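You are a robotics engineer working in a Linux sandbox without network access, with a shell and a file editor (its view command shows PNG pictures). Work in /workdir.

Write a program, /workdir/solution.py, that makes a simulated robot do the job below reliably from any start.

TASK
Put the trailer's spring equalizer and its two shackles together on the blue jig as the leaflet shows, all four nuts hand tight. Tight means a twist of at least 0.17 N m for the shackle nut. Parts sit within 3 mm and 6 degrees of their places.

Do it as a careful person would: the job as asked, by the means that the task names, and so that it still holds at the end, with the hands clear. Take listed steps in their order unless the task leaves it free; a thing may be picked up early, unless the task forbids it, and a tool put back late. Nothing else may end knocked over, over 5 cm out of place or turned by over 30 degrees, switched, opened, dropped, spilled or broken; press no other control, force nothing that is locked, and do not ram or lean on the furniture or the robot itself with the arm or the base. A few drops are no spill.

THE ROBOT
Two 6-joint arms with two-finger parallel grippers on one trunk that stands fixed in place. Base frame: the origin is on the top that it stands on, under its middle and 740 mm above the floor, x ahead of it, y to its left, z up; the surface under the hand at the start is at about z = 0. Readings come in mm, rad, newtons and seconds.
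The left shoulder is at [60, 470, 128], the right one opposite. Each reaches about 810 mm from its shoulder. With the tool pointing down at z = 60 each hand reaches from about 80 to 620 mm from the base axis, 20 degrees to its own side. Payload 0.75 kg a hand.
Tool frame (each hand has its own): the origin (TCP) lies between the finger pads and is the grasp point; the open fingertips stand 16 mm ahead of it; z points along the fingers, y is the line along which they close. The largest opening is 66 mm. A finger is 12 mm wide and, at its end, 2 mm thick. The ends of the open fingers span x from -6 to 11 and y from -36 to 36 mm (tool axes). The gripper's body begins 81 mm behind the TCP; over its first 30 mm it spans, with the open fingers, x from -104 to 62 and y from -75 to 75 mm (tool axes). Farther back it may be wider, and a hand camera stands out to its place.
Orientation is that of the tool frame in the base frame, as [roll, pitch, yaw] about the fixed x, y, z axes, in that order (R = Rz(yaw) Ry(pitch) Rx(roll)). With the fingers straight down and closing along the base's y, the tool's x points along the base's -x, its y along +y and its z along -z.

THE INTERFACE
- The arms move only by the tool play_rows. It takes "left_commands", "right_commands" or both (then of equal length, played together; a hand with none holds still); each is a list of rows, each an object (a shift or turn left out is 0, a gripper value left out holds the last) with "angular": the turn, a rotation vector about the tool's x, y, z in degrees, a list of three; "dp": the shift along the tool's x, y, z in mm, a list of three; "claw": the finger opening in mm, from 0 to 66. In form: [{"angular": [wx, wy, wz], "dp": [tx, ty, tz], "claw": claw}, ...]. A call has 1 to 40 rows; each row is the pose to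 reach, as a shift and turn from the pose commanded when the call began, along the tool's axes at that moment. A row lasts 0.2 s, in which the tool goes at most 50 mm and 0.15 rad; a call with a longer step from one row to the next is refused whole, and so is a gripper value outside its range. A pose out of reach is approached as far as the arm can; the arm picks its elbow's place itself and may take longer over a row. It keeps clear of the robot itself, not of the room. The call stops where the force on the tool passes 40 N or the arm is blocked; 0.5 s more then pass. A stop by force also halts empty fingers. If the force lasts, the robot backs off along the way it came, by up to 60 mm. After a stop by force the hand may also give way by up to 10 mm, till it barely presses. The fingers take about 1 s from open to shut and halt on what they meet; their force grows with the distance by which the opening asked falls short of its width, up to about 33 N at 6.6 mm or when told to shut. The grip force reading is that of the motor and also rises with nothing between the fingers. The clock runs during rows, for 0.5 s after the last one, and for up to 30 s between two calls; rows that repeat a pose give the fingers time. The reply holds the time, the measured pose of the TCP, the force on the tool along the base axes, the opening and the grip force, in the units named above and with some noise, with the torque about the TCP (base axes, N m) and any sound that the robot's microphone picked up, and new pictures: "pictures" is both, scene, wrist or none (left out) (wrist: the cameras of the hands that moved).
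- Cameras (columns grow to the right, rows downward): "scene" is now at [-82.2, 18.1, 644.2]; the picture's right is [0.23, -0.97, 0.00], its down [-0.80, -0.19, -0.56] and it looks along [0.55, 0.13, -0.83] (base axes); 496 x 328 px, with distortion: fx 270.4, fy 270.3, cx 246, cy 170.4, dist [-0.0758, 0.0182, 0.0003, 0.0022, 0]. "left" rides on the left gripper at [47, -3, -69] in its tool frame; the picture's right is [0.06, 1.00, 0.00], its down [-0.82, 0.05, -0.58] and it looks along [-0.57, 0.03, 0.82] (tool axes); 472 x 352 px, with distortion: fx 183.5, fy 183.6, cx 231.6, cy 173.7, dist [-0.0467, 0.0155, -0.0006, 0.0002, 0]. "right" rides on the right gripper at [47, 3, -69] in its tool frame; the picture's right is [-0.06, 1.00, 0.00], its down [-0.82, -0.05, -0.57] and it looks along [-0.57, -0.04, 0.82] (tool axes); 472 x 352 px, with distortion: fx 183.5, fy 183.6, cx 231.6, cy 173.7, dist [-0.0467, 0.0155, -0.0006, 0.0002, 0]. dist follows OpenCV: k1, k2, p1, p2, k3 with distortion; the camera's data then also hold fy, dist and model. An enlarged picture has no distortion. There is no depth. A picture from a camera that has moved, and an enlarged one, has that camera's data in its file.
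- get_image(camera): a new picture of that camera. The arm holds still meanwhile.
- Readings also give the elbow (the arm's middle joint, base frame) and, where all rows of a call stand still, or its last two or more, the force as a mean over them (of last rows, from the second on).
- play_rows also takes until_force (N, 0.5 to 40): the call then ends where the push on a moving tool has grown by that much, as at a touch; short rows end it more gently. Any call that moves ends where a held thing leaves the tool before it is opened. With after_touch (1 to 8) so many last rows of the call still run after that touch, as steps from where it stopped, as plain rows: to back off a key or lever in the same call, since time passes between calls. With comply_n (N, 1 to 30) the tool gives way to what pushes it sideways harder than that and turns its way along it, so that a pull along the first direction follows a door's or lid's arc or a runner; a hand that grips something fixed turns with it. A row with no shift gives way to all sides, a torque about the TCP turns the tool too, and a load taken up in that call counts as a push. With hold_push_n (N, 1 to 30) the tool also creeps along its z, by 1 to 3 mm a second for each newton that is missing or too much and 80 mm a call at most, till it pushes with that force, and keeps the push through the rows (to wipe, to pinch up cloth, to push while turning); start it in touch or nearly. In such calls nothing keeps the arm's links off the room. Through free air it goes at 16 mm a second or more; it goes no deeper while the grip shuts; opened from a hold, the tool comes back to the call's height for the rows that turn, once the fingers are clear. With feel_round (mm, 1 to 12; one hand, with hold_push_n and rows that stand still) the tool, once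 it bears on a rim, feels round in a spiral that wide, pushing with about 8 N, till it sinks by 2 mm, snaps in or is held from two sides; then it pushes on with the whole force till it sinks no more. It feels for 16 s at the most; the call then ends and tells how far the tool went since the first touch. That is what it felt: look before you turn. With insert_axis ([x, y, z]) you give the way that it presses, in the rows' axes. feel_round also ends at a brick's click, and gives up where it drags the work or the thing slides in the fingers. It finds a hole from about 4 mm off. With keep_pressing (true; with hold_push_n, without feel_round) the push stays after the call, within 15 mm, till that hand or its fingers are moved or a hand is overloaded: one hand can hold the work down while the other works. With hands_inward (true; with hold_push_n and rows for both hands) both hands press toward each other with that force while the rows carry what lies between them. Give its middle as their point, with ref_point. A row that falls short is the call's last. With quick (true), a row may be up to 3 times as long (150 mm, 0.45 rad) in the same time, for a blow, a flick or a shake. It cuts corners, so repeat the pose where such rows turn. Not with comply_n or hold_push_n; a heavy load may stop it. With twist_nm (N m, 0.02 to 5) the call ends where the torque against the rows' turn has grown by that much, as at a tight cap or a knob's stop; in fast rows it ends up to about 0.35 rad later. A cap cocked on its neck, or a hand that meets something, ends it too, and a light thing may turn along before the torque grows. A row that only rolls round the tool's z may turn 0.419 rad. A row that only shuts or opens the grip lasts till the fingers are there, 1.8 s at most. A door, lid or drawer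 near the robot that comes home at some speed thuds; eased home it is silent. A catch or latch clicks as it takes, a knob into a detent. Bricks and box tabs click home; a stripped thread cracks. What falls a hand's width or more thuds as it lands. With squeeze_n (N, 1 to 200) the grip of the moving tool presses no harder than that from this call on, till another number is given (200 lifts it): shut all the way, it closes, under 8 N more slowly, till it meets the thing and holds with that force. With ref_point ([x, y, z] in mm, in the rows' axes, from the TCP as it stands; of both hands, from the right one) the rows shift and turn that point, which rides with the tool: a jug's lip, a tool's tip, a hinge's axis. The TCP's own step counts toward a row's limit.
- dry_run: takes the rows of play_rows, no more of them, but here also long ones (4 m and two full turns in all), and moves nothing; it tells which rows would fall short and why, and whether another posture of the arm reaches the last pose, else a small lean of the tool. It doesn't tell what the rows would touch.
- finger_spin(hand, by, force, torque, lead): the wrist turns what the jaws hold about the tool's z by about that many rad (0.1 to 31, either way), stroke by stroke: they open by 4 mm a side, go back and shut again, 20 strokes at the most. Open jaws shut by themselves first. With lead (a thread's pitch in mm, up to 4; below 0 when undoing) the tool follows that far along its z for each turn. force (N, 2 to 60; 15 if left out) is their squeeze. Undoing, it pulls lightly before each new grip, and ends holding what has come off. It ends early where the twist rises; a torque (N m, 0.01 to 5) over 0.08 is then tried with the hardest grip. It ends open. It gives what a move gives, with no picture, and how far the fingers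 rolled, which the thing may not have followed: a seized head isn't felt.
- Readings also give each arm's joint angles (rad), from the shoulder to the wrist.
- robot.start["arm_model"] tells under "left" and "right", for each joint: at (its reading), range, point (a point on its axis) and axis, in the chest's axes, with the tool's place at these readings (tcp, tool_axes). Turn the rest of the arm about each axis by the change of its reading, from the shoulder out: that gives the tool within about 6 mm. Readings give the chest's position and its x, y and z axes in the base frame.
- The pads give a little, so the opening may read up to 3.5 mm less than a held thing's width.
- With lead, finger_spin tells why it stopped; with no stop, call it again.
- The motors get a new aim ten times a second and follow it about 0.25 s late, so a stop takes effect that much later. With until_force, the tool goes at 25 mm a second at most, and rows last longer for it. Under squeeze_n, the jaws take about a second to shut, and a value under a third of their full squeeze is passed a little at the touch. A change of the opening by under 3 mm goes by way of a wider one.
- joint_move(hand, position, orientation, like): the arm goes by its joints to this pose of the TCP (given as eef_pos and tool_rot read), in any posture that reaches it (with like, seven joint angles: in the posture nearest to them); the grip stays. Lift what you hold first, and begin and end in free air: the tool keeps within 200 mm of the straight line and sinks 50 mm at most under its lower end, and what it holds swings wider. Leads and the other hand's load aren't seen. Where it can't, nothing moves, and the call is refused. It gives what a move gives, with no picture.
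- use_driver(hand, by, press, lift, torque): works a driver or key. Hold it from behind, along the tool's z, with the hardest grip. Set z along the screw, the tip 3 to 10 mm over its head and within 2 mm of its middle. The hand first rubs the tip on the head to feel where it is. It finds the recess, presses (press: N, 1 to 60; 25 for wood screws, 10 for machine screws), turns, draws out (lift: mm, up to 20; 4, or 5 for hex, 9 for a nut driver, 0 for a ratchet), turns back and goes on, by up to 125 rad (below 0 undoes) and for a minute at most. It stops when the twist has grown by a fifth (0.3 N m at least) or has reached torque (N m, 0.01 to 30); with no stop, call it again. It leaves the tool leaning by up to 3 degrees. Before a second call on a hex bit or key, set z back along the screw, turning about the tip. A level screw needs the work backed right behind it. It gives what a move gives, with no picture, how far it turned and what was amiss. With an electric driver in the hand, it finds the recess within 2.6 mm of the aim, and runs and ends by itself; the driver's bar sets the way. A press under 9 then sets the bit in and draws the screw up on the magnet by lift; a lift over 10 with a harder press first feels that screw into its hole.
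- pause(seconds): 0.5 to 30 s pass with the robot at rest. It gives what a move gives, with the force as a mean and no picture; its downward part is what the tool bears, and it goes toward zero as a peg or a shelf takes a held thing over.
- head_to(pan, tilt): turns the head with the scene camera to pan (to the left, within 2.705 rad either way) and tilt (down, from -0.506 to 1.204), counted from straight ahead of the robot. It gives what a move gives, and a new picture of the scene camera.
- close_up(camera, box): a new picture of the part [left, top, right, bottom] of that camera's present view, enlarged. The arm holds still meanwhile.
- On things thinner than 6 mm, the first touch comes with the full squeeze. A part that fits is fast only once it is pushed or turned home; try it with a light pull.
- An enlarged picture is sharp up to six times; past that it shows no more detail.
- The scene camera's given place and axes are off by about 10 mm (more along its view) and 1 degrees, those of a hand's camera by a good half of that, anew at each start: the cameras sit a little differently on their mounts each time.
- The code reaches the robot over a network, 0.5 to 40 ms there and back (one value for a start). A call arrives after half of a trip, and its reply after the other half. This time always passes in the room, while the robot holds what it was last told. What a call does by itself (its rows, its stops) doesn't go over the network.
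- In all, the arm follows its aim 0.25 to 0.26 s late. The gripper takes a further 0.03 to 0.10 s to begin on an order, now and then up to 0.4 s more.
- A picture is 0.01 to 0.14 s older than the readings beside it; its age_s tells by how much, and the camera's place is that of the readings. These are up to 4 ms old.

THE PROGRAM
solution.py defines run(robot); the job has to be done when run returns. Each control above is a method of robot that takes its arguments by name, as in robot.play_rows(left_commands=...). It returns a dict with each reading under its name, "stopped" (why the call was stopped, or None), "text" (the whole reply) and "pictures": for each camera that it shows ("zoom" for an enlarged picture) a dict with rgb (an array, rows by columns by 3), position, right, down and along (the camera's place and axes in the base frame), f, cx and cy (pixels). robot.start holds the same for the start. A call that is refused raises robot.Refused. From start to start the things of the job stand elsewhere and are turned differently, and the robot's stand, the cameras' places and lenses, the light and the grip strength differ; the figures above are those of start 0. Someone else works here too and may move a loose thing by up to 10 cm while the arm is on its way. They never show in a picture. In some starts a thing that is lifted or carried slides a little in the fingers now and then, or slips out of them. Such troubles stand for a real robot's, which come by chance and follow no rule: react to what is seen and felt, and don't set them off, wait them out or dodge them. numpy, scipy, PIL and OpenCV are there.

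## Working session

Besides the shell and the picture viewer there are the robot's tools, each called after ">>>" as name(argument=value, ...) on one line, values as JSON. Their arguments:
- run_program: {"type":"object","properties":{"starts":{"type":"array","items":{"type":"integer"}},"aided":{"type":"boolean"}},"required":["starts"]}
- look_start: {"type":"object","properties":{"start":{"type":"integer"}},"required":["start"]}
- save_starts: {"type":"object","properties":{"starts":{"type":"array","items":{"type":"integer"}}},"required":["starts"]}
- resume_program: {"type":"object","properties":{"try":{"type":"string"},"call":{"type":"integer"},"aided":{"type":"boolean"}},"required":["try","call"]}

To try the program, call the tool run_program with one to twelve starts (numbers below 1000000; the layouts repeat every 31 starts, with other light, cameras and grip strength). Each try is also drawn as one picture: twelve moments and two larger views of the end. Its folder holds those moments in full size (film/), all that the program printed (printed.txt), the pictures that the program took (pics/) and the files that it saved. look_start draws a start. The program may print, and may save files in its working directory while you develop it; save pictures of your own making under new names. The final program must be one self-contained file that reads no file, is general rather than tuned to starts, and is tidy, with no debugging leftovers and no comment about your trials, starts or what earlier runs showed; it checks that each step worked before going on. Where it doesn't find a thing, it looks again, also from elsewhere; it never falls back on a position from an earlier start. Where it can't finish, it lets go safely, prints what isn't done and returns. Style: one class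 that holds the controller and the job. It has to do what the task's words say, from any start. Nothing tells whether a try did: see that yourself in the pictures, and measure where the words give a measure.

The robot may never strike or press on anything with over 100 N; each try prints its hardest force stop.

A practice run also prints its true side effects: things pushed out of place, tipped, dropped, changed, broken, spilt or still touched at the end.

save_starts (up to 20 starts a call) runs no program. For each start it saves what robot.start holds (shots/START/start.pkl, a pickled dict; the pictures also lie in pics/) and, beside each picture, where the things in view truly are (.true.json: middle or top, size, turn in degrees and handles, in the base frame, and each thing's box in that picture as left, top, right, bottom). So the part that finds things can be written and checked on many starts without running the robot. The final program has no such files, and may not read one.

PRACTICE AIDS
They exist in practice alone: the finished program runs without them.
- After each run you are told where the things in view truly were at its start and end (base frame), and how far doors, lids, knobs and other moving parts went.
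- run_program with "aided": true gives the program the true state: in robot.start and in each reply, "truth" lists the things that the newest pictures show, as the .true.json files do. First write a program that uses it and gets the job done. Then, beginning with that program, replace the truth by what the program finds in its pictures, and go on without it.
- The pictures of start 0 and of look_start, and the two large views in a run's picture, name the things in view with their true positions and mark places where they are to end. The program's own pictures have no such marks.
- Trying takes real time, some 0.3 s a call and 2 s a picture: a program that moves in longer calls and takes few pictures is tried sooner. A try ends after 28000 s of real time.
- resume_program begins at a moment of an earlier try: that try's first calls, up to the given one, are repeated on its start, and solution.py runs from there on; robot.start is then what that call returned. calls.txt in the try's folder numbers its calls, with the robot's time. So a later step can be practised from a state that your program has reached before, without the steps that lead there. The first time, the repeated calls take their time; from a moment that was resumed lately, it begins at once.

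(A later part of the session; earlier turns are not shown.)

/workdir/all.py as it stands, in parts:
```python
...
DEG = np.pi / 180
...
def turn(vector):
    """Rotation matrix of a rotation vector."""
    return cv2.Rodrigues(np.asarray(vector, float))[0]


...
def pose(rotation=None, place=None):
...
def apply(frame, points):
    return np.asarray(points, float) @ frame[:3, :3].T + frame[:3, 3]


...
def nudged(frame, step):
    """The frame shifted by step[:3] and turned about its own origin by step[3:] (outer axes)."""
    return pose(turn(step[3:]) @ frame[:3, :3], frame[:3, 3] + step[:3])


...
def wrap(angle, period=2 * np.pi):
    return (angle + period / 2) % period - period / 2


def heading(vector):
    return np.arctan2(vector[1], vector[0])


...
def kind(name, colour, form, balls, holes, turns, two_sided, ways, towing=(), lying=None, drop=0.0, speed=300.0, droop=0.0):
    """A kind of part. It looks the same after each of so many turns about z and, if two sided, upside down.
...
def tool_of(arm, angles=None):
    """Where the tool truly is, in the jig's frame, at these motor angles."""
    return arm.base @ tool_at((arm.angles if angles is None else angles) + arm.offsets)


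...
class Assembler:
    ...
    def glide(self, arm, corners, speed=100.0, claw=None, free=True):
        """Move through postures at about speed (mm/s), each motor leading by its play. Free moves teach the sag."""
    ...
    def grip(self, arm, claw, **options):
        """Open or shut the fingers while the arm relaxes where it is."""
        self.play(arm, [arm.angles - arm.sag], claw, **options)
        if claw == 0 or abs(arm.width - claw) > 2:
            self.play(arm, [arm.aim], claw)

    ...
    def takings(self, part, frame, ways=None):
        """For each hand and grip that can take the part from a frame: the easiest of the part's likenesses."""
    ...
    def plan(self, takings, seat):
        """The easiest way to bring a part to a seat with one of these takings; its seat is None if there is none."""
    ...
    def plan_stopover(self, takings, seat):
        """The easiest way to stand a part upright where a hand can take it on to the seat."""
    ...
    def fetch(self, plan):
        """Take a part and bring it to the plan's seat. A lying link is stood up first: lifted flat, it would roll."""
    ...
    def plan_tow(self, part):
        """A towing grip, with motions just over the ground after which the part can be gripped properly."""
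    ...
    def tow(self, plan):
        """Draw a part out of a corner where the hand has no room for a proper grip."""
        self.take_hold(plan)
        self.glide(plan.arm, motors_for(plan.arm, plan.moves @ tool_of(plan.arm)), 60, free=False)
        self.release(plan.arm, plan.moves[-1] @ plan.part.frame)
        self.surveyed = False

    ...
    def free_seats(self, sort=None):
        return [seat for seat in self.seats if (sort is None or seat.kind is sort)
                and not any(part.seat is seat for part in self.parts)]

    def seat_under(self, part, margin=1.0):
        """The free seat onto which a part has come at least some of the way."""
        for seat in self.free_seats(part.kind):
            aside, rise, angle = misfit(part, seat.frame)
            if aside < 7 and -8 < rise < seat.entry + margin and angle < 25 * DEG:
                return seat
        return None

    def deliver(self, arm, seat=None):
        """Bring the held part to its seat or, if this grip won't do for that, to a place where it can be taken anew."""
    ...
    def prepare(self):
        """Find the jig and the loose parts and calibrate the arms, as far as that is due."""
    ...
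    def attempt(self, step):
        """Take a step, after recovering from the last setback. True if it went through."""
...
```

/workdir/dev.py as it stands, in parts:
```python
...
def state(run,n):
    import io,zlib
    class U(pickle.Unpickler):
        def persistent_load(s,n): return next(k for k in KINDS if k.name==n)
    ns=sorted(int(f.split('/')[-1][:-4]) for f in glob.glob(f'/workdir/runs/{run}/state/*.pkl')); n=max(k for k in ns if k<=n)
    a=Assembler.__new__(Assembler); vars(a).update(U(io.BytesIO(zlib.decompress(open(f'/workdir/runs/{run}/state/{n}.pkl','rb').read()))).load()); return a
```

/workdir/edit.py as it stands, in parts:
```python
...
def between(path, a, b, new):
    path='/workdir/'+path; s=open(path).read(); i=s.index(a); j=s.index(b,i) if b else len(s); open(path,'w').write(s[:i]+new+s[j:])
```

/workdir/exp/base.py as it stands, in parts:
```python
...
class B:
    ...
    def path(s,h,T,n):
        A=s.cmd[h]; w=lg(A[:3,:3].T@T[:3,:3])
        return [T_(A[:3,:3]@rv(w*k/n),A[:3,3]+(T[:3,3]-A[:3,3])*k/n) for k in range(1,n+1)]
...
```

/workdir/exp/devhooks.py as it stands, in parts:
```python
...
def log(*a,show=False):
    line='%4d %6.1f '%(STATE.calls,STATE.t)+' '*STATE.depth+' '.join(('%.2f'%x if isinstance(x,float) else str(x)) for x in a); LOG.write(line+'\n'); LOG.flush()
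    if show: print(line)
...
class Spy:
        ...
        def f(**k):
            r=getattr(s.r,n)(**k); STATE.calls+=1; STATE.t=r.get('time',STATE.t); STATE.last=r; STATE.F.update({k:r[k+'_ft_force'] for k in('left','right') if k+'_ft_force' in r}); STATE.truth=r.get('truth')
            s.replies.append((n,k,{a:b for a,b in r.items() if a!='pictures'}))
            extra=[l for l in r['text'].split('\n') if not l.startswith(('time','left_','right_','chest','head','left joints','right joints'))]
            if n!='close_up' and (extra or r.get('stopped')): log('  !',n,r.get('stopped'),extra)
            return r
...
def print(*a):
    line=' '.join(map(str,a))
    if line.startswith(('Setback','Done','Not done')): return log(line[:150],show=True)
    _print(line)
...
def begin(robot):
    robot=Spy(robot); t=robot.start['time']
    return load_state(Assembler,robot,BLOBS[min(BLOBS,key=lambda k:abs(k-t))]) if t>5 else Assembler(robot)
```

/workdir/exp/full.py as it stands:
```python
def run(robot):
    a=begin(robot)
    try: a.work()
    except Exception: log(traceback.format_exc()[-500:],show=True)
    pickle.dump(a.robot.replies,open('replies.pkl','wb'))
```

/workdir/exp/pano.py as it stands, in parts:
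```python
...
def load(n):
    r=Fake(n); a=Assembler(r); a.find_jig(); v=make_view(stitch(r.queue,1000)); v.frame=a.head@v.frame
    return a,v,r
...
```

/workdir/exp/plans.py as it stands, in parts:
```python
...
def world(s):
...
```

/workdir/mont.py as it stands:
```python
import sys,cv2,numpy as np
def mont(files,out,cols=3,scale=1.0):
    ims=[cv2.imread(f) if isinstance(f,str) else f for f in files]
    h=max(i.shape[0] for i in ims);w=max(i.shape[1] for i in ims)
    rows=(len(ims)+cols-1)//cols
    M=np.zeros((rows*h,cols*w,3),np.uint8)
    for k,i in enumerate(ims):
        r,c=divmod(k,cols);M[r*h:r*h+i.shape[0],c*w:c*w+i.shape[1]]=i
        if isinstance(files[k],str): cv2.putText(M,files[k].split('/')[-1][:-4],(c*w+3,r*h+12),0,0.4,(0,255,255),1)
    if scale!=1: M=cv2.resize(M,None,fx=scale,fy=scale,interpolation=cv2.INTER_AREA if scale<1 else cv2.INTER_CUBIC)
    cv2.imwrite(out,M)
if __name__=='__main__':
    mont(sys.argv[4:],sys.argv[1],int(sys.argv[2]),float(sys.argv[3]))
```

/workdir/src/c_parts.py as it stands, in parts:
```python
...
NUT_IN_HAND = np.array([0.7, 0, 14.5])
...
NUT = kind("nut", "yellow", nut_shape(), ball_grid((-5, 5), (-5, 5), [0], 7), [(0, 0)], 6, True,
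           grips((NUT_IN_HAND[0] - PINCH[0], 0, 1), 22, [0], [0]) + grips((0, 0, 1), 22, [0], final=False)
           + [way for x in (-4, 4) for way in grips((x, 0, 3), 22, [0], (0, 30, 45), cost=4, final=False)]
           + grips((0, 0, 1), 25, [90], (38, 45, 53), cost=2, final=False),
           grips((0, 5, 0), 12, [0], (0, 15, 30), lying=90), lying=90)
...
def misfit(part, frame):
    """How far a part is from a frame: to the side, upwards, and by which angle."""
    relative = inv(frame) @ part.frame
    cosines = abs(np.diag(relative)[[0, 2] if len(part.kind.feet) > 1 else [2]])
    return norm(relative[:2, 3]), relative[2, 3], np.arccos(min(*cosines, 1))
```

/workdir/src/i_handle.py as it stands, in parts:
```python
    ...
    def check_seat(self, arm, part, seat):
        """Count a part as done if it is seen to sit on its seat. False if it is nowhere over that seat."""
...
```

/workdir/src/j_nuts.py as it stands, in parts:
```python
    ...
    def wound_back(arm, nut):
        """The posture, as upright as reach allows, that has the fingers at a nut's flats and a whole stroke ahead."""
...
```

View /workdir/pics/a.png

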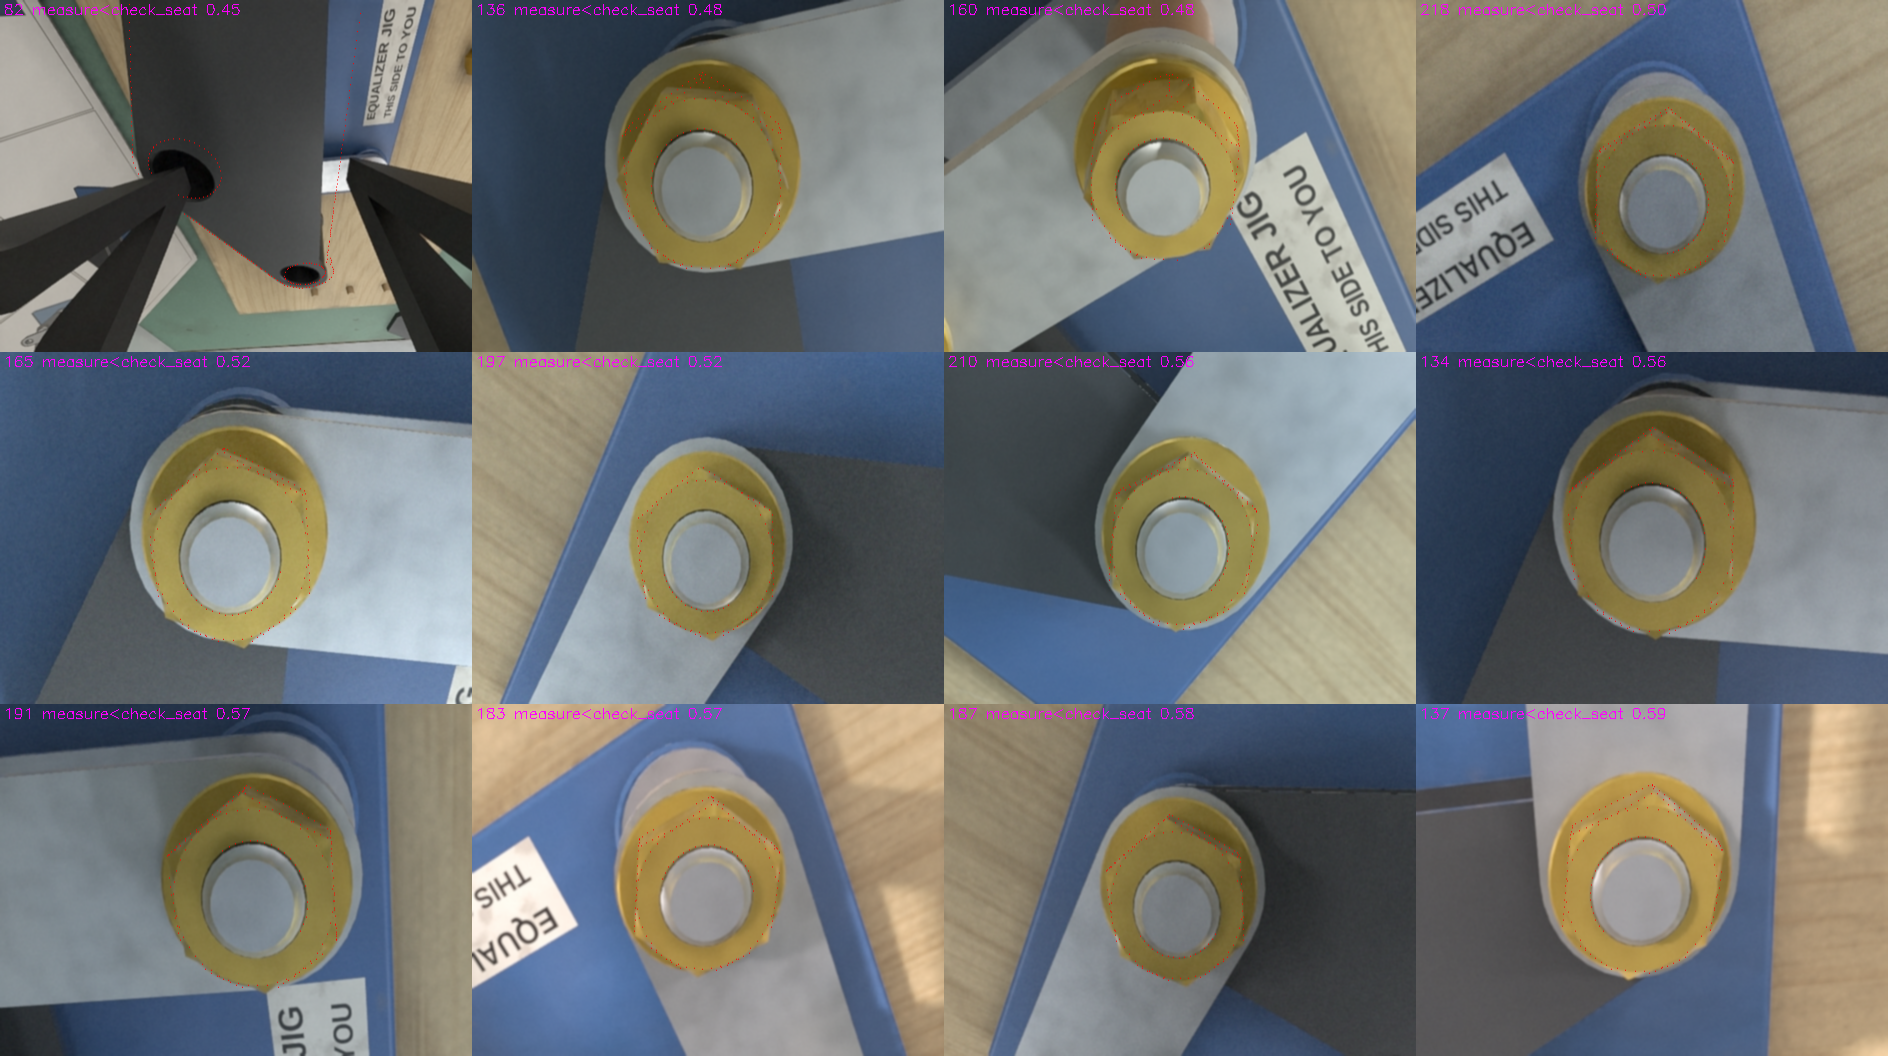

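```bash
cd /workdir && cat > /tmp/e.py <<'E'
from edit import *
c='src/c_parts.py'; j='src/j_nuts.py'; i='src/i_handle.py'
between(i,'''        if found.score < 0.45:
            return False
        part.frame = found.frame
        aside''','''            part.seat = seat
        return True''','''        slack = 1.4 if part.tight else 1.0  # a nut hardly stands out from its washer, but it has been felt
        if found.score < 0.45 / slack:
            return False
        part.frame = found.frame
        aside, rise, angle = misfit(part, seat.seen)
        rise = (rise + misfit(part, seat.frame)[1]) / 2
        if max(aside / 4.5, abs(rise) / 2.8, angle / (4 * DEG)) < slack and (part.tight or part.kind is not NUT):
''')
between(j,'        for speed in (700, 40, 40, 40, 40):','\n    def twist','''        for _ in range(4):
            for speed in (700, 40, 40, 40, 40):
                self.glide(arm, [self.wound_back(arm, nut)], speed)
                miss = apply(inv(tool_of(arm)), nut.frame[:3, 3]) - NUT_IN_HAND
                if (abs(miss) < [1.8, 3, 2.5]).all():
                    break
            self.grip(arm, 0)
            if abs(arm.width - nut.width) < 1.3:
                arm.held, arm.in_hand = nut, pose(turn(Y * np.pi), NUT_IN_HAND + miss * [1, 0, 1])
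                return
            self.grip(arm, nut.width + 12)
            nut.frame = nudged(nut.frame, np.r_[0, 0, 0, Z * 15 * DEG])
        raise RuntimeError("the fingers did not get the flats of a nut")
''')
E
PYTHONPATH=. python3 /tmp/e.py; cat > /tmp/p.py <<'E'
from dev import *
import json,dev
a=state('031_start66',589); nut=[p for p in a.parts if p.kind is NUT and not p.seat and a.seat_under(p)][0]; seat=a.seat_under(nut)
print(sorted(glob.glob('runs/031_start66/pics/59*.png')))
for n in (595,605,615):
    j=json.load(open(f'runs/031_start66/pics/{n}_zoom.json')); j['rgb']=cv2.imread(f'runs/031_start66/pics/{n}_zoom.png')[...,::-1]
    a.robot=Record(close_up=lambda **k:{'pictures':{'zoom':j}}); f0=nut.frame
    m=a.measure
    def mm(*x,**k): r=m(*x,**k); print('score',r.score); return r
    a.measure=mm
    t=time.time(); print(a.check_seat(a.arms[1],nut,seat),wrap(heading(nut.frame[:,0])/DEG,60),wrap(heading(f0[:,0])/DEG,60),wrap(-145,60),time.time()-t); nut.frame=f0; a.measure=m
E
./py /tmp/p.py
```

```text
['runs/031_start66/pics/591_zoom.png', 'runs/031_start66/pics/597_zoom.png']Traceback (most recent call last):
  File "/tmp/p.py", line 6, in <module>
    j=json.load(open(f'runs/031_start66/pics/{n}_zoom.json')); j['rgb']=cv2.imread(f'runs/031_start66/pics/{n}_zoom.png')[...,::-1]
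                ~~~~^^^^^^^^^^^^^^^^^^^^^^^^^^^^^^^^^^^^^^^^
FileNotFoundError: [Errno 2] No such file or directory: 'runs/031_start66/pics/595_zoom.json'
```

```bash
cd /workdir && sed -i 's/(595,605,615)/(591,597,607,617)/' /tmp/p.py && ls runs/031_start66/pics/6[01]*.png && cat runs/031_start66/pics/591_zoom.json | tr -d '\n ' | cut -c1-400; ./py /tmp/p.py
```

```text
runs/031_start66/pics/604_zoom.png
runs/031_start66/pics/611_zoom.png
{"position":[262.4,-64.8,183.3],"right":[0.9728,-0.2318,0.0024],"down":[-0.1864,-0.7759,0.6027],"along":[-0.1379,-0.5867,-0.7979],"f":690.4,"cx":269.1,"cy":323.0,"age_s":0.093}
['runs/031_start66/pics/591_zoom.png', 'runs/031_start66/pics/597_zoom.png']
score 0.7274500792600351
True 21.44190165302986 -1.2050054169815496 -25.0 0.41030001640319824
score 0.7295083777004939
True 21.451862837779615 -1.2050054169815496 -25.0 0.418917179107666Traceback (most recent call last):
  File "/tmp/p.py", line 6, in <module>
    j=json.load(open(f'runs/031_start66/pics/{n}_zoom.json')); j['rgb']=cv2.imread(f'runs/031_start66/pics/{n}_zoom.png')[...,::-1]
                ~~~~^^^^^^^^^^^^^^^^^^^^^^^^^^^^^^^^^^^^^^^^
FileNotFoundError: [Errno 2] No such file or directory: 'runs/031_start66/pics/607_zoom.json'
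```

```bash
cd /workdir && cat > /tmp/p.py <<'E'
import sys; sys.path.insert(0,'exp')
from plans import *
for s in range(int(sys.argv[1]),16,2):
    a,J=world(s); out=[]
    for p in a.parts:
        if p.kind.name in('strap','washer'): continue
        t=a.takings(p,p.frame); c=t[0].cost if t else 99
        if c>4.5 or abs(p.frame[2,2])<.997: out.append('%s%s t%d c%.0f'%(p.kind.name[0],(p.frame[:2,3]+J[:2]).round().astype(int),np.arccos(abs(p.frame[2,2]))/DEG,c))
    print(s,len(a.parts),'; '.join(out))
E
(./py /tmp/p.py 0 & ./py /tmp/p.py 1; wait) | sort -n; (./py exp/fake.py 0 3 & ./py exp/fake.py 0 5; wait)
```

```text
0 16 l[302 533] t82 c8; n[ 195 -351] t90 c7
1 16 n[152  32] t35 c7
2 16 
3 16 n[ 178 -476] t0 c7
4 16 
5 16 l[117 302] t82 c99; l[127  92] t82 c99; b[173 403] t90 c4; n[ 500 -312] t30 c7; n[150 -80] t29 c8
6 16 n[ 197 -448] t25 c4
7 16 
8 16 l[355 395] t82 c5; b[130 220] t90 c5; n[148 -26] t0 c7
9 16 e[452 278] t4 c1
10 16 e[471 140] t0 c99; n[ 147 -321] t0 c9
11 16 b[125 169] t90 c6
12 16 b[132 343] t90 c99
13 16 e[491 265] t6 c1; b[129  98] t90 c8
14 16 b[131 196] t90 c7; n[ 147 -180] t0 c7
15 16 l[376 437] t82 c5
3 cpu 24 sim 818 calls 439 Lr Ll Bl Br Br Bl Bl El* Er Sr Sr Wr Wr Wr Wr Nr Nr Nr* Nr Nr {'Setback: one nut is not to be found.': 1, 'Done: the equalizer and both shackles are tog': 1}
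5 cpu 192 sim 357 calls 162 Ll~ Ll~ Ll~ Ll~ Ll~ Ll~ Ll~ Ll~ Ll~ Ll~ Ll~ Ll~ {'Not done: still to be put on are link, link, ': 1}
```

```bash
cd /workdir && W=150 ./lg 031_start67 0 245 "PLAN|Setback" ; ls runs/031_start67/state | sort -n | head -5 | tr '\n' ' '; cat > /tmp/p.py <<'E'
from dev import *
import os
for n in sorted(int(f[:-4]) for f in os.listdir('runs/031_start67/state'))[1:4]:
    a=state('031_start67',n); out=[]
    for p in a.parts:
        t=a.takings(p,p.frame); c=t[0].cost if t else 99
        if c>4.5 or abs(p.frame[2,2])<.997: out.append('%s%s t%d c%.0f'%(p.kind.name[0],p.frame[:2,3].round().astype(int),np.arccos(abs(p.frame[2,2]))/DEG,c))
    print(n,out)
E
./py /tmp/p.py
cat > exp/t10.py <<'E'
def run(robot):
    a=begin(robot)
    def step():
        for arm in a.arms:
            if arm.held: return a.deliver(arm)
        a.prepare()
        P=[]
        for p in a.parts:
            if p.kind.name in('bushing','nut','equalizer') and not p.seat:
                t=a.takings(p,p.frame); c=t[0].cost if t else 99
                if c>5.5 or .3<abs(p.frame[2,2])<.998 or (abs(p.frame[2,2])<.3 and p.kind.name=='bushing'): P.append((c,p,t))
        if not P: STATE.done=True; return
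        c,p,t=max(P,key=lambda x:x[0]); plan=a.plan_stopover(t,a.free_seats(p.kind)[0]) if t else Record(seat=None)
        if plan.seat is None: c=np.inf
        if c>7:
            towing=a.plan_tow(p)
            if towing.cost<c+2: return a.tow(towing)
        if plan.seat is None: STATE.done=True; raise RuntimeError('no grip')
        a.fetch(plan); a.surveyed=False
    STATE.done=False
    try:
        for _ in range(6):
            if not STATE.done: a.attempt(step)
        a.attempt(a.stand_back)
    except Exception: log(traceback.format_exc()[-500:],show=True)
    pickle.dump(a.robot.replies,open('replies.pkl','wb'))
E
python3 build.py exp/t10.py
```

```text
 48 91.9 PLAN link left [-228.6 124.5 18.1] -> [-23.0 73.0 19.0] tilt 53.00 cost 7.58
 61 117.0 PLAN link right [-212.5 122.1 0.3] -> [-23.0 -73.0 19.0] tilt 0.00 cost 1.33
 82 149.9 PLAN link left [-238.4 335.2 18.2] -> tow [-280.0 318.0 18.2] tilt 90.00 cost 12.92
 110 200.3 PLAN link left [-280.1 318.7 18.2] -> [-23.0 73.0 19.0] tilt 53.00 cost 5.77
 123 251.1 PLAN link left [-266.6 311.3 0.0] -> [-23.0 73.0 19.0] tilt 0.00 cost 1.05
 148 290.7 PLAN bushing left [-20.8 369.4 31.0] -> [10.0 -73.0 56.0] tilt 38.00 cost 3.68
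 172 333.3 PLAN bushing left [-126.9 366.4 30.9] -> [-56.0 -73.0 56.0] tilt 30.00 cost 3.14
 196 379.0 PLAN bushing left [-79.0 273.2 31.0] -> [50.0 0.0 56.0] tilt 30.00 cost 3.09
 223 422.9 PLAN bushing left [-36.0 224.1 31.0] -> [10.0 73.0 56.0] tilt 15.00 cost 2.04
0.pkl 61.pkl 70.pkl 82.pkl 95.pkl 61 ['n[-206  -45] t20 c3', 'n[-207    3] t18 c4', 'n[ 143 -276] t34 c6', 'l[-238  335] t82 c99', 'b[-182  439] t89 c99']
70 ['n[-206  -45] t20 c3', 'n[-207    3] t18 c4', 'n[ 143 -276] t34 c6', 'l[-238  335] t82 c99', 'b[-182  439] t89 c99']
82 ['n[-206  -45] t20 c3', 'n[-207    3] t18 c4', 'n[ 143 -276] t34 c6', 'l[-238  335] t82 c99', 'b[-182  439] t89 c99']
```

>>> run_program(starts=[65,67,43,32], aided=true)

```text
start 65: the program ran to its end; ended at 136 s after 83 calls; force stops 0; side effects: none; picture: runs/033_start65/film.png
truly, at the start (base frame, mm): black equalizer middle [435.0, 170.0, 31.0], turned -90.0 degrees; two bolt shackle link middle [201.0, -24.0, 51.0], turned 54.0 degrees; shackle strap middle [410.0, -260.0, 22.0], turned -90.0 degrees; two bolt shackle link middle [319.0, 124.0, 51.0], turned 76.0 degrees; shackle strap middle [410.0, -325.0, 22.0], turned -90.0 degrees; bronze bushing middle [425.0, 53.0, 31.0], turned 84.0 degrees; bronze bushing middle [202.0, 62.0, 31.0], turned 22.0 degrees; bronze bushing middle [100.0, 5.0, 22.0], turned 19.0 degrees; bronze bushing middle [502.0, 230.0, 22.0], turned 151.0 degrees; bronze bushing middle [407.0, 291.0, 31.0], turned -109.0 degrees; shackle washer middle [300.0, -250.0, 19.0], turned -90.0 degrees; shackle washer middle [300.0, -305.0, 19.0], turned -90.0 degrees; shackle washer middle [300.0, -360.0, 19.0], turned -90.0 degrees; shackle washer middle [300.0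, -415.0, 19.0], turned -90.0 degrees; shackle nut middle [188.0, -310.0, 15.0], turned 57.0 degrees; shackle nut middle [178.0, -476.0, 15.0], turned 142.0 degrees
truly, at the end (base frame, mm): black equalizer middle [435.0, 170.0, 31.0], turned -90.0 degrees; two bolt shackle link middle [201.0, -24.0, 51.0], turned 54.0 degrees; shackle strap middle [410.0, -260.0, 22.0], turned -90.0 degrees; two bolt shackle link middle [319.0, 124.0, 51.0], turned 76.0 degrees; shackle strap middle [410.0, -325.0, 22.0], turned -90.0 degrees; bronze bushing middle [425.0, 53.0, 31.0], turned 84.0 degrees; bronze bushing middle [202.0, 62.0, 31.0], turned 22.0 degrees; bronze bushing middle [100.0, 5.0, 22.0], turned 19.0 degrees; bronze bushing middle [502.0, 230.0, 22.0], turned 151.0 degrees; bronze bushing middle [407.0, 291.0, 31.0], turned -109.0 degrees; shackle washer middle [300.0, -250.0, 19.0], turned -90.0 degrees; shackle washer middle [300.0, -305.0, 19.0], turned -90.0 degrees; shackle washer middle [300.0, -360.0, 19.0], turned -90.0 degrees; shackle washer middle [300.0, -415.0, 19.0], turned -90.0 degrees; shackle nut middle [188.0, -310.0, 15.0], turned 57.0 degrees; shackle nut middle [184.0, -234.0, 15.0], turned -120.0 degrees

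start 67: the program ran to its end; ended at 368 s after 213 calls; force stops 0; side effects: none; picture: runs/033_start67/film.png
truly, at the start (base frame, mm): black equalizer middle [483.0, 282.0, 31.0], turned 37.0 degrees; two bolt shackle link middle [78.0, 314.0, 12.0], turned 162.0 degrees; shackle strap middle [410.0, -210.0, 22.0], turned -90.0 degrees; two bolt shackle link middle [86.0, 93.0, 12.0], turned 178.0 degrees; shackle strap middle [410.0, -275.0, 22.0], turned -90.0 degrees; bronze bushing middle [276.0, 238.0, 31.0], turned 143.0 degrees; bronze bushing middle [173.0, 403.0, 11.0], turned 179.0 degrees; bronze bushing middle [334.0, 334.0, 31.0], turned -4.0 degrees; bronze bushing middle [319.0, 189.0, 31.0], turned 172.0 degrees; bronze bushing middle [228.0, 331.0, 31.0], turned -126.0 degrees; shackle washer middle [300.0, -200.0, 19.0], turned -90.0 degrees; shackle washer middle [300.0, -255.0, 19.0], turned -90.0 degrees; shackle washer middle [300.0, -310.0, 19.0], turned -90.0 degrees; shackle washer middle [300.0, -365.0, 19.0], turned -90.0 degrees; shackle nut middle [500.0, -312.0, 11.0], turned 157.0 degrees; shackle nut middle [150.0, -80.0, 11.0], turned 80.0 degrees
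truly, at the end (base frame, mm): black equalizer middle [483.0, 282.0, 31.0], turned 37.0 degrees; two bolt shackle link middle [78.0, 314.0, 12.0], turned 162.0 degrees; shackle strap middle [410.0, -210.0, 22.0], turned -90.0 degrees; two bolt shackle link middle [86.0, 93.0, 12.0], turned 178.0 degrees; shackle strap middle [410.0, -275.0, 22.0], turned -90.0 degrees; bronze bushing middle [276.0, 238.0, 31.0], turned 143.0 degrees; bronze bushing middle [186.0, -33.0, 31.0], turned -156.0 degrees; bronze bushing middle [334.0, 334.0, 31.0], turned -4.0 degrees; bronze bushing middle [319.0, 189.0, 31.0], turned 172.0 degrees; bronze bushing middle [228.0, 331.0, 31.0], turned -126.0 degrees; shackle washer middle [300.0, -200.0, 19.0], turned -90.0 degrees; shackle washer middle [300.0, -255.0, 19.0], turned -90.0 degrees; shackle washer middle [300.0, -310.0, 19.0], turned -90.0 degrees; shackle washer middle [300.0, -365.0, 19.0], turned -90.0 degrees; shackle nut middle [266.0, 118.0, 15.0], turned -120.0 degrees; shackle nut middle [226.0, 17.0, 15.0], turned -180.0 degrees

start 43: the program ran to its end; ended at 142 s after 83 calls; force stops 0; side effects: none; picture: runs/033_start43/film.png
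truly, at the start (base frame, mm): black equalizer middle [484.0, 306.0, 31.0], turned -13.0 degrees; two bolt shackle link middle [245.0, 190.0, 51.0], turned 64.0 degrees; shackle strap middle [410.0, -210.0, 22.0], turned -90.0 degrees; two bolt shackle link middle [94.0, 212.0, 42.0], turned 108.0 degrees; shackle strap middle [410.0, -275.0, 22.0], turned -90.0 degrees; bronze bushing middle [420.0, 183.0, 31.0], turned 10.0 degrees; bronze bushing middle [132.0, 343.0, 11.0], turned 91.0 degrees; bronze bushing middle [187.0, 396.0, 22.0], turned -140.0 degrees; bronze bushing middle [446.0, 101.0, 31.0], turned -44.0 degrees; bronze bushing middle [208.0, -104.0, 31.0], turned 73.0 degrees; shackle washer middle [300.0, -200.0, 19.0], turned -90.0 degrees; shackle washer middle [300.0, -255.0, 19.0], turned -90.0 degrees; shackle washer middle [300.0, -310.0, 19.0], turned -90.0 degrees; shackle washer middle [300.0, -365.0, 19.0], turned -90.0 degrees; shackle nut middle [171.0, 75.0, 15.0], turned -166.0 degrees; shackle nut middle [244.0, -380.0, 15.0], turned -76.0 degrees
truly, at the end (base frame, mm): black equalizer middle [484.0, 306.0, 31.0], turned -13.0 degrees; two bolt shackle link middle [245.0, 190.0, 51.0], turned 64.0 degrees; shackle strap middle [410.0, -210.0, 22.0], turned -90.0 degrees; two bolt shackle link middle [94.0, 212.0, 42.0], turned 108.0 degrees; shackle strap middle [410.0, -275.0, 22.0], turned -90.0 degrees; bronze bushing middle [420.0, 183.0, 31.0], turned 10.0 degrees; bronze bushing middle [224.0, -32.0, 31.0], turned 64.0 degrees; bronze bushing middle [187.0, 396.0, 22.0], turned -140.0 degrees; bronze bushing middle [446.0, 101.0, 31.0], turned -44.0 degrees; bronze bushing middle [208.0, -104.0, 31.0], turned 73.0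 degrees; shackle washer middle [300.0, -200.0, 19.0], turned -90.0 degrees; shackle washer middle [300.0, -255.0, 19.0], turned -90.0 degrees; shackle washer middle [300.0, -310.0, 19.0], turned -90.0 degrees; shackle washer middle [300.0, -365.0, 19.0], turned -90.0 degrees; shackle nut middle [171.0, 75.0, 15.0], turned -166.0 degrees; shackle nut middle [244.0, -380.0, 15.0], turned -76.0 degrees

start 32: the program ran to its end; ended at 121 s after 81 calls; force stops 0; side effects: none; picture: runs/033_start32/film.png
truly, at the start (base frame, mm): black equalizer middle [411.0, 327.0, 31.0], turned -94.0 degrees; two bolt shackle link middle [441.0, 128.0, 51.0], turned -133.0 degrees; shackle strap middle [410.0, -210.0, 22.0], turned -90.0 degrees; two bolt shackle link middle [169.0, -63.0, 51.0], turned 150.0 degrees; shackle strap middle [410.0, -275.0, 22.0], turned -90.0 degrees; bronze bushing middle [351.0, 181.0, 31.0], turned -167.0 degrees; bronze bushing middle [97.0, 84.0, 22.0], turned -109.0 degrees; bronze bushing middle [233.0, 20.0, 31.0], turned -14.0 degrees; bronze bushing middle [124.0, 303.0, 22.0], turned -114.0 degrees; bronze bushing middle [179.0, -154.0, 31.0], turned 163.0 degrees; shackle washer middle [300.0, -200.0, 19.0], turned -90.0 degrees; shackle washer middle [300.0, -255.0, 19.0], turned -90.0 degrees; shackle washer middle [300.0, -310.0, 19.0], turned -90.0 degrees; shackle washer middle [300.0, -365.0, 19.0], turned -90.0 degrees; shackle nut middle [233.0, -418.0, 15.0], turned 13.0 degrees; shackle nut middle [152.0, 32.0, 11.0], turned 36.0 degrees
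truly, at the end (base frame, mm): black equalizer middle [411.0, 327.0, 31.0], turned -94.0 degrees; two bolt shackle link middle [441.0, 128.0, 51.0], turned -133.0 degrees; shackle strap middle [410.0, -210.0, 22.0], turned -90.0 degrees; two bolt shackle link middle [169.0, -63.0, 51.0], turned 150.0 degrees; shackle strap middle [410.0, -275.0, 22.0], turned -90.0 degrees; bronze bushing middle [351.0, 181.0, 31.0], turned -167.0 degrees; bronze bushing middle [97.0, 84.0, 22.0], turned -109.0 degrees; bronze bushing middle [233.0, 20.0, 31.0], turned -14.0 degrees; bronze bushing middle [124.0, 303.0, 22.0], turned -114.0 degrees; bronze bushing middle [179.0, -154.0, 31.0], turned 163.0 degrees; shackle washer middle [300.0, -200.0, 19.0], turned -90.0 degrees; shackle washer middle [300.0, -255.0, 19.0], turned -90.0 degrees; shackle washer middle [300.0, -310.0, 19.0], turned -90.0 degrees; shackle washer middle [300.0, -365.0, 19.0], turned -90.0 degrees; shackle nut middle [233.0, -418.0, 15.0], turned 13.0 degrees; shackle nut middle [246.0, 116.0, 15.0], turned 0.0 degrees
```

```bash
cd /workdir; for s in 65 67 43 32; do echo == $s; W=170 ./lg 033_start$s 30 300 "PLAN|LOCATED|HELD|Setback|  ! "; done
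```

```text
== 65
 48 91.0 PLAN nut right [-176.8 -391.6 15.0] -> [-170.0 -150.0 15.0] stopover tilt 45.00 cost 16.87
 51 104.3 LOCATED [-176.0 -391.3 15.6] tilt 0.29 true [-177 -391 15] 142.0 0
 60 117.2 HELD [-152.2 -390.8 55.5] tilt 0.69 in [2.2 -0.1 12.0] w 24.30 true [-153 -391 55] 142.0 0
 62 122.9 HELD [-171.6 -152.1 42.9] tilt 0.81 in [2.1 -0.1 12.1] w 24.30 true [-172 -150 42] -120.0 1
== 67
 48 84.3 PLAN bushing left [-182.2 439.0 11.0] -> tow [-118.6 502.7 11.0] tilt 90.00 cost 12.79
 50 99.3 LOCATED [-184.4 437.1 10.0] tilt 89.88 true [-182 438 11] 179.0 90
 76 132.5 PLAN nut right [143.0 -276.4 12.9] -> [-90.0 150.0 15.0] stopover tilt 38.00 cost 11.86
 78 158.0 LOCATED [145.2 -276.9 13.4] tilt 30.50 true [145 -277 11] 157.0 31
 86 168.6 HELD [146.3 -276.7 53.4] tilt 29.63 in [4.6 0.1 12.3] w 24.10 true [146 -277 52] 156.0 30
 88 175.5 HELD [-90.1 151.7 42.7] tilt 0.24 in [4.6 0.1 12.4] w 24.10 true [-90 153 42] -120.0 0
 109 189.4 PLAN nut left [-206.9 2.7 8.8] -> [-30.0 150.0 15.0] stopover tilt 0.00 cost 9.14
 111 220.9 LOCATED [-207.2 1.6 6.5] tilt 0.00 true [-205 -45 11] 80.0 30
 121 232.9 HELD [-206.4 -0.8 42.9] tilt 0.41 in [-0.2 -0.2 18.3] w 21.10 true [-205 -45 11] 81.0 30
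 123 236.2 HELD [-27.6 149.1 44.2] tilt 0.11 in [-0.4 -0.2 18.5] w 21.10 true [-89 153 15] -120.0 0
 144 249.1 PLAN bushing left [-116.1 501.3 11.0] -> [-170.0 0.0 31.0] stopover tilt 45.00 cost 6.59
 146 273.4 LOCATED [-119.3 501.6 8.8] tilt 88.89 true [-116 501 11] -112.0 90
 155 285.2 HELD [-117.3 498.8 49.4] tilt 89.79 in [9.4 0.1 15.4] w 21.10 true [-115 499 51] -112.0 91
 157 291.0 HELD [-171.8 2.0 57.3] tilt 0.51 in [9.6 0.0 15.1] w 21.10 true [-171 4 57] -156.0 179
 178 304.2 PLAN nut left [-205.9 -45.1 11.8] -> [-130.0 50.0 15.0] stopover tilt 0.00 cost 7.48
 180 335.9 LOCATED [-203.5 -46.5 11.9] tilt 30.21 true [-205 -45 11] 81.0 30
 190 347.5 HELD [-203.1 -47.8 49.2] tilt 29.48 in [3.0 -0.1 12.2] w 20.70 true [-204 -47 48] 81.0 30
 192 354.6 HELD [-129.8 49.0 47.0] tilt 0.65 in [3.0 -0.2 12.2] w 20.70 true [-130 49 47] -179.0 1
== 43
 48 87.8 PLAN bushing left [-223.6 378.1 11.0] -> [-130.0 0.0 31.0] stopover tilt 45.00 cost 13.13
 50 107.2 LOCATED [-229.9 374.8 9.0] tilt 88.83 true [-223 378 11] 91.0 90
 60 120.8 HELD [-221.2 366.4 48.9] tilt 87.01 in [8.6 0.1 17.8] w 21.20 true [-216 369 51] 90.0 91
 62 127.9 HELD [-131.5 0.8 52.6] tilt 0.97 in [8.7 0.1 17.8] w 21.20 true [-134 4 52] 64.0 177
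== 32
 48 85.0 PLAN nut left [-202.6 66.6 10.9] -> [-110.0 150.0 15.0] stopover tilt 15.00 cost 9.38
 50 95.8 LOCATED [-202.9 65.6 11.5] tilt 33.82 true [-203 67 11] 36.0 35
 58 104.8 HELD [-204.2 65.1 51.7] tilt 30.29 in [3.5 0.1 11.0] w 21.20 true [-204 66 52] 34.0 30
 60 107.7 HELD [-110.3 149.8 46.9] tilt 0.43 in [3.6 0.1 10.9] w 21.20 true [-109 150 46] 0.0 0
```

```bash
cd /workdir && python3 build.py exp/full.py
```

```text
(no output)
```

>>> run_program(starts=[96,98,97,71], aided=true)

```text
start 96: the program ran to its end; ended at 1274 s after 805 calls; force stops 0; side effects: none; picture: runs/034_start96/film.png
truly, at the start (base frame, mm): black equalizer middle [435.0, 170.0, 31.0], turned -90.0 degrees; two bolt shackle link middle [201.0, -24.0, 51.0], turned 54.0 degrees; shackle strap middle [410.0, -260.0, 22.0], turned -90.0 degrees; two bolt shackle link middle [319.0, 124.0, 51.0], turned 77.0 degrees; shackle strap middle [410.0, -325.0, 22.0], turned -90.0 degrees; bronze bushing middle [425.0, 53.0, 31.0], turned 84.0 degrees; bronze bushing middle [202.0, 62.0, 31.0], turned 22.0 degrees; bronze bushing middle [100.0, 5.0, 22.0], turned 19.0 degrees; bronze bushing middle [502.0, 231.0, 22.0], turned 151.0 degrees; bronze bushing middle [407.0, 291.0, 31.0], turned -108.0 degrees; shackle washer middle [300.0, -250.0, 19.0], turned -90.0 degrees; shackle washer middle [300.0, -305.0, 19.0], turned -90.0 degrees; shackle washer middle [300.0, -360.0, 19.0], turned -90.0 degrees; shackle washer middle [300.0, -415.0, 19.0], turned -90.0 degrees; shackle nut middle [188.0, -310.0, 15.0], turned 57.0 degrees; shackle nut middle [178.0, -476.0, 15.0], turned 142.0 degrees
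truly, at the end (base frame, mm): black equalizer middle [385.0, -85.0, 56.0], turned -91.0 degrees; two bolt shackle link middle [331.0, -157.0, 61.0], turned 88.0 degrees; shackle strap middle [332.0, -156.0, 81.0], turned -91.0 degrees; two bolt shackle link middle [332.0, -11.0, 61.0], turned 88.0 degrees; shackle strap middle [332.0, -11.0, 81.0], turned -92.0 degrees; bronze bushing middle [299.0, -10.0, 56.0], turned 99.0 degrees; bronze bushing middle [299.0, -156.0, 56.0], turned 5.0 degrees; bronze bushing middle [405.0, -85.0, 56.0], turned -151.0 degrees; bronze bushing middle [364.0, -158.0, 56.0], turned -98.0 degrees; shackle washer middle [299.0, -156.0, 85.0], turned -78.0 degrees; shackle washer middle [299.0, -10.0, 85.0], turned -107.0 degrees; shackle washer middle [364.0, -157.0, 85.0], turned -121.0 degrees; shackle washer middle [364.0, -11.0, 85.0], turned -109.0 degrees; shackle nut middle [365.0, -158.0, 93.0], turned 165.0 degrees; shackle nut middle [365.0, -12.0, 93.0], turned -18.0 degrees; shackle nut middle [299.0, -10.0, 93.0], turned 151.0 degrees
 608  961.3 Setback: the fingers missed the nut.
 805 1274.0 Done: the equalizer and both shackles are together, and all four nuts are tight.

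start 98: the program ran to its end; ended at 1614 s after 918 calls; force stops 1, the hardest at 47 N; side effects: none; picture: runs/034_start98/film.png
truly, at the start (base frame, mm): black equalizer middle [483.0, 282.0, 31.0], turned 37.0 degrees; two bolt shackle link middle [78.0, 314.0, 12.0], turned 162.0 degrees; shackle strap middle [410.0, -210.0, 22.0], turned -90.0 degrees; two bolt shackle link middle [86.0, 93.0, 12.0], turned 178.0 degrees; shackle strap middle [410.0, -275.0, 22.0], turned -90.0 degrees; bronze bushing middle [276.0, 238.0, 31.0], turned 143.0 degrees; bronze bushing middle [173.0, 403.0, 11.0], turned 179.0 degrees; bronze bushing middle [334.0, 334.0, 31.0], turned -4.0 degrees; bronze bushing middle [319.0, 189.0, 31.0], turned 172.0 degrees; bronze bushing middle [228.0, 331.0, 31.0], turned -126.0 degrees; shackle washer middle [300.0, -200.0, 19.0], turned -90.0 degrees; shackle washer middle [300.0, -255.0, 19.0], turned -90.0 degrees; shackle washer middle [300.0, -310.0, 19.0], turned -90.0 degrees; shackle washer middle [300.0, -365.0, 19.0], turned -90.0 degrees; shackle nut middle [500.0, -312.0, 11.0], turned 157.0 degrees; shackle nut middle [150.0, -80.0, 11.0], turned 80.0 degrees
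truly, at the end (base frame, mm): black equalizer middle [385.0, -35.0, 56.0], turned -90.0 degrees; two bolt shackle link middle [332.0, 38.0, 61.0], turned 89.0 degrees; shackle strap middle [332.0, -107.0, 81.0], turned -92.0 degrees; two bolt shackle link middle [332.0, -107.0, 61.0], turned -92.0 degrees; shackle strap middle [333.0, 38.0, 81.0], turned -91.0 degrees; bronze bushing middle [405.0, -35.0, 56.0], turned -173.0 degrees; bronze bushing middle [300.0, 38.0, 56.0], turned -138.0 degrees; bronze bushing middle [365.0, -108.0, 56.0], turned -8.0 degrees; bronze bushing middle [365.0, 38.0, 56.0], turned 155.0 degrees; bronze bushing middle [299.0, -106.0, 56.0], turned -144.0 degrees; shackle washer middle [300.0, 39.0, 85.0], turned -122.0 degrees; shackle washer middle [299.0, -106.0, 85.0], turned -124.0 degrees; shackle washer middle [364.0, -108.0, 85.0], turned -120.0 degrees; shackle washer middle [365.0, 37.0, 85.0], turned 77.0 degrees; shackle nut middle [299.0, -106.0, 93.0], turned -83.0 degrees; shackle nut middle [300.0, 38.0, 93.0], turned -88.0 degrees
 144  297.2 Setback: the left arm did not get there (out of reach).
 302  606.6 Setback: the left arm did not get there (stopped in row 13 (left hand): the force on the tool passed its limit at 47 N (the readings are from after th
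 582 1052.0 Setback: the left arm did not get there (out of reach).
 918 1613.5 Done: the equalizer and both shackles are together, and all four nuts are tight.

start 97: the program ran to its end; ended at 1206 s after 725 calls; force stops 0; side effects: none; picture: runs/034_start97/film.png
truly, at the start (base frame, mm): black equalizer middle [385.0, 220.0, 31.0], turned -90.0 degrees; two bolt shackle link middle [158.0, 79.0, 51.0], turned 101.0 degrees; shackle strap middle [360.0, -210.0, 22.0], turned -90.0 degrees; two bolt shackle link middle [193.0, 164.0, 51.0], turned -118.0 degrees; shackle strap middle [360.0, -275.0, 22.0], turned -90.0 degrees; bronze bushing middle [362.0, 103.0, 31.0], turned -145.0 degrees; bronze bushing middle [-6.0, 73.0, 22.0], turned -93.0 degrees; bronze bushing middle [111.0, 300.0, 31.0], turned -122.0 degrees; bronze bushing middle [69.0, 231.0, 22.0], turned -143.0 degrees; bronze bushing middle [198.0, 318.0, 31.0], turned -54.0 degrees; shackle washer middle [250.0, -200.0, 19.0], turned -90.0 degrees; shackle washer middle [250.0, -255.0, 19.0], turned -90.0 degrees; shackle washer middle [250.0, -310.0, 19.0], turned -90.0 degrees; shackle washer middle [250.0, -365.0, 19.0], turned -90.0 degrees; shackle nut middle [111.0, -109.0, 15.0], turned 130.0 degrees; shackle nut middle [172.0, -373.0, 15.0], turned 108.0 degrees
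truly, at the end (base frame, mm): black equalizer middle [335.0, -35.0, 56.0], turned -91.0 degrees; two bolt shackle link middle [281.0, -108.0, 61.0], turned 88.0 degrees; shackle strap middle [282.0, -107.0, 81.0], turned -92.0 degrees; two bolt shackle link middle [283.0, 38.0, 61.0], turned -91.0 degrees; shackle strap middle [283.0, 38.0, 81.0], turned -91.0 degrees; bronze bushing middle [316.0, 38.0, 56.0], turned -113.0 degrees; bronze bushing middle [250.0, 39.0, 56.0], turned 54.0 degrees; bronze bushing middle [248.0, -107.0, 56.0], turned 129.0 degrees; shackle washer middle [248.0, -106.0, 85.0], turned -93.0 degrees; shackle washer middle [314.0, -108.0, 85.0], turned -122.0 degrees; shackle washer middle [316.0, 37.0, 85.0], turned -110.0 degrees; shackle nut middle [248.0, -107.0, 93.0], turned -147.0 degrees; shackle nut middle [316.0, 37.0, 93.0], turned -136.0 degrees; shackle nut middle [314.0, -109.0, 93.0], turned 105.0 degrees; shackle nut middle [250.0, 39.0, 93.0], turned 39.0 degrees
 725 1206.3 Done: the equalizer and both shackles are together, and all four nuts are tight.

start 71: the program ran to its end; ended at 1260 s after 784 calls; force stops 0; side effects: none; picture: runs/034_start71/film.png
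truly, at the start (base frame, mm): black equalizer middle [459.0, 259.0, 29.0], turned -159.0 degrees; two bolt shackle link middle [122.0, 297.0, 51.0], turned -178.0 degrees; shackle strap middle [360.0, -210.0, 22.0], turned -90.0 degrees; two bolt shackle link middle [291.0, 343.0, 51.0], turned -108.0 degrees; shackle strap middle [360.0, -275.0, 22.0], turned -90.0 degrees; bronze bushing middle [427.0, 89.0, 31.0], turned -178.0 degrees; bronze bushing middle [325.0, 198.0, 31.0], turned 43.0 degrees; bronze bushing middle [119.0, 131.0, 31.0], turned -166.0 degrees; bronze bushing middle [140.0, 185.0, 31.0], turned -23.0 degrees; bronze bushing middle [175.0, 90.0, 31.0], turned -113.0 degrees; shackle washer middle [250.0, -200.0, 19.0], turned -90.0 degrees; shackle washer middle [250.0, -255.0, 19.0], turned -90.0 degrees; shackle washer middle [250.0, -310.0, 19.0], turned -90.0 degrees; shackle washer middle [250.0, -365.0, 19.0], turned -90.0 degrees; shackle nut middle [406.0, -354.0, 15.0], turned -156.0 degrees; shackle nut middle [25.0, -271.0, 6.0], turned -92.0 degrees
truly, at the end (base frame, mm): black equalizer middle [335.0, -36.0, 56.0], turned -91.0 degrees; two bolt shackle link middle [282.0, 38.0, 61.0], turned 88.0 degrees; shackle strap middle [282.0, -108.0, 81.0], turned -92.0 degrees; two bolt shackle link middle [282.0, -108.0, 61.0], turned -92.0 degrees; shackle strap middle [283.0, 38.0, 81.0], turned -91.0 degrees; bronze bushing middle [316.0, 37.0, 56.0], turned -159.0 degrees; bronze bushing middle [355.0, -36.0, 56.0], turned 23.0 degrees; bronze bushing middle [250.0, 39.0, 56.0], turned -98.0 degrees; bronze bushing middle [248.0, -107.0, 56.0], turned -70.0 degrees; shackle washer middle [314.0, -109.0, 85.0], turned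 -64.0 degrees; shackle washer middle [316.0, 37.0, 85.0], turned 89.0 degrees; shackle washer middle [249.0, -107.0, 85.0], turned 57.0 degrees; shackle washer middle [250.0, 39.0, 85.0], turned 42.0 degrees; shackle nut middle [250.0, 39.0, 93.0], turned -29.0 degrees; shackle nut middle [314.0, -109.0, 93.0], turned -23.0 degrees; shackle nut middle [248.0, -107.0, 93.0], turned 158.0 degrees
 179  314.8 Setback: the left arm did not get there (stopped in row 8 (left hand): the held thing left the tool; the commanded pose is now the measured one).
 210  355.8 Setback: the left arm did not get there (stopped in row 8 (left hand): the held thing left the tool; the commanded pose is now the measured one).
 281  464.2 Setback: the left arm did not get there (out of reach).
 784 1260.5 Done: the equalizer and both shackles are together, and all four nuts are tight.
```

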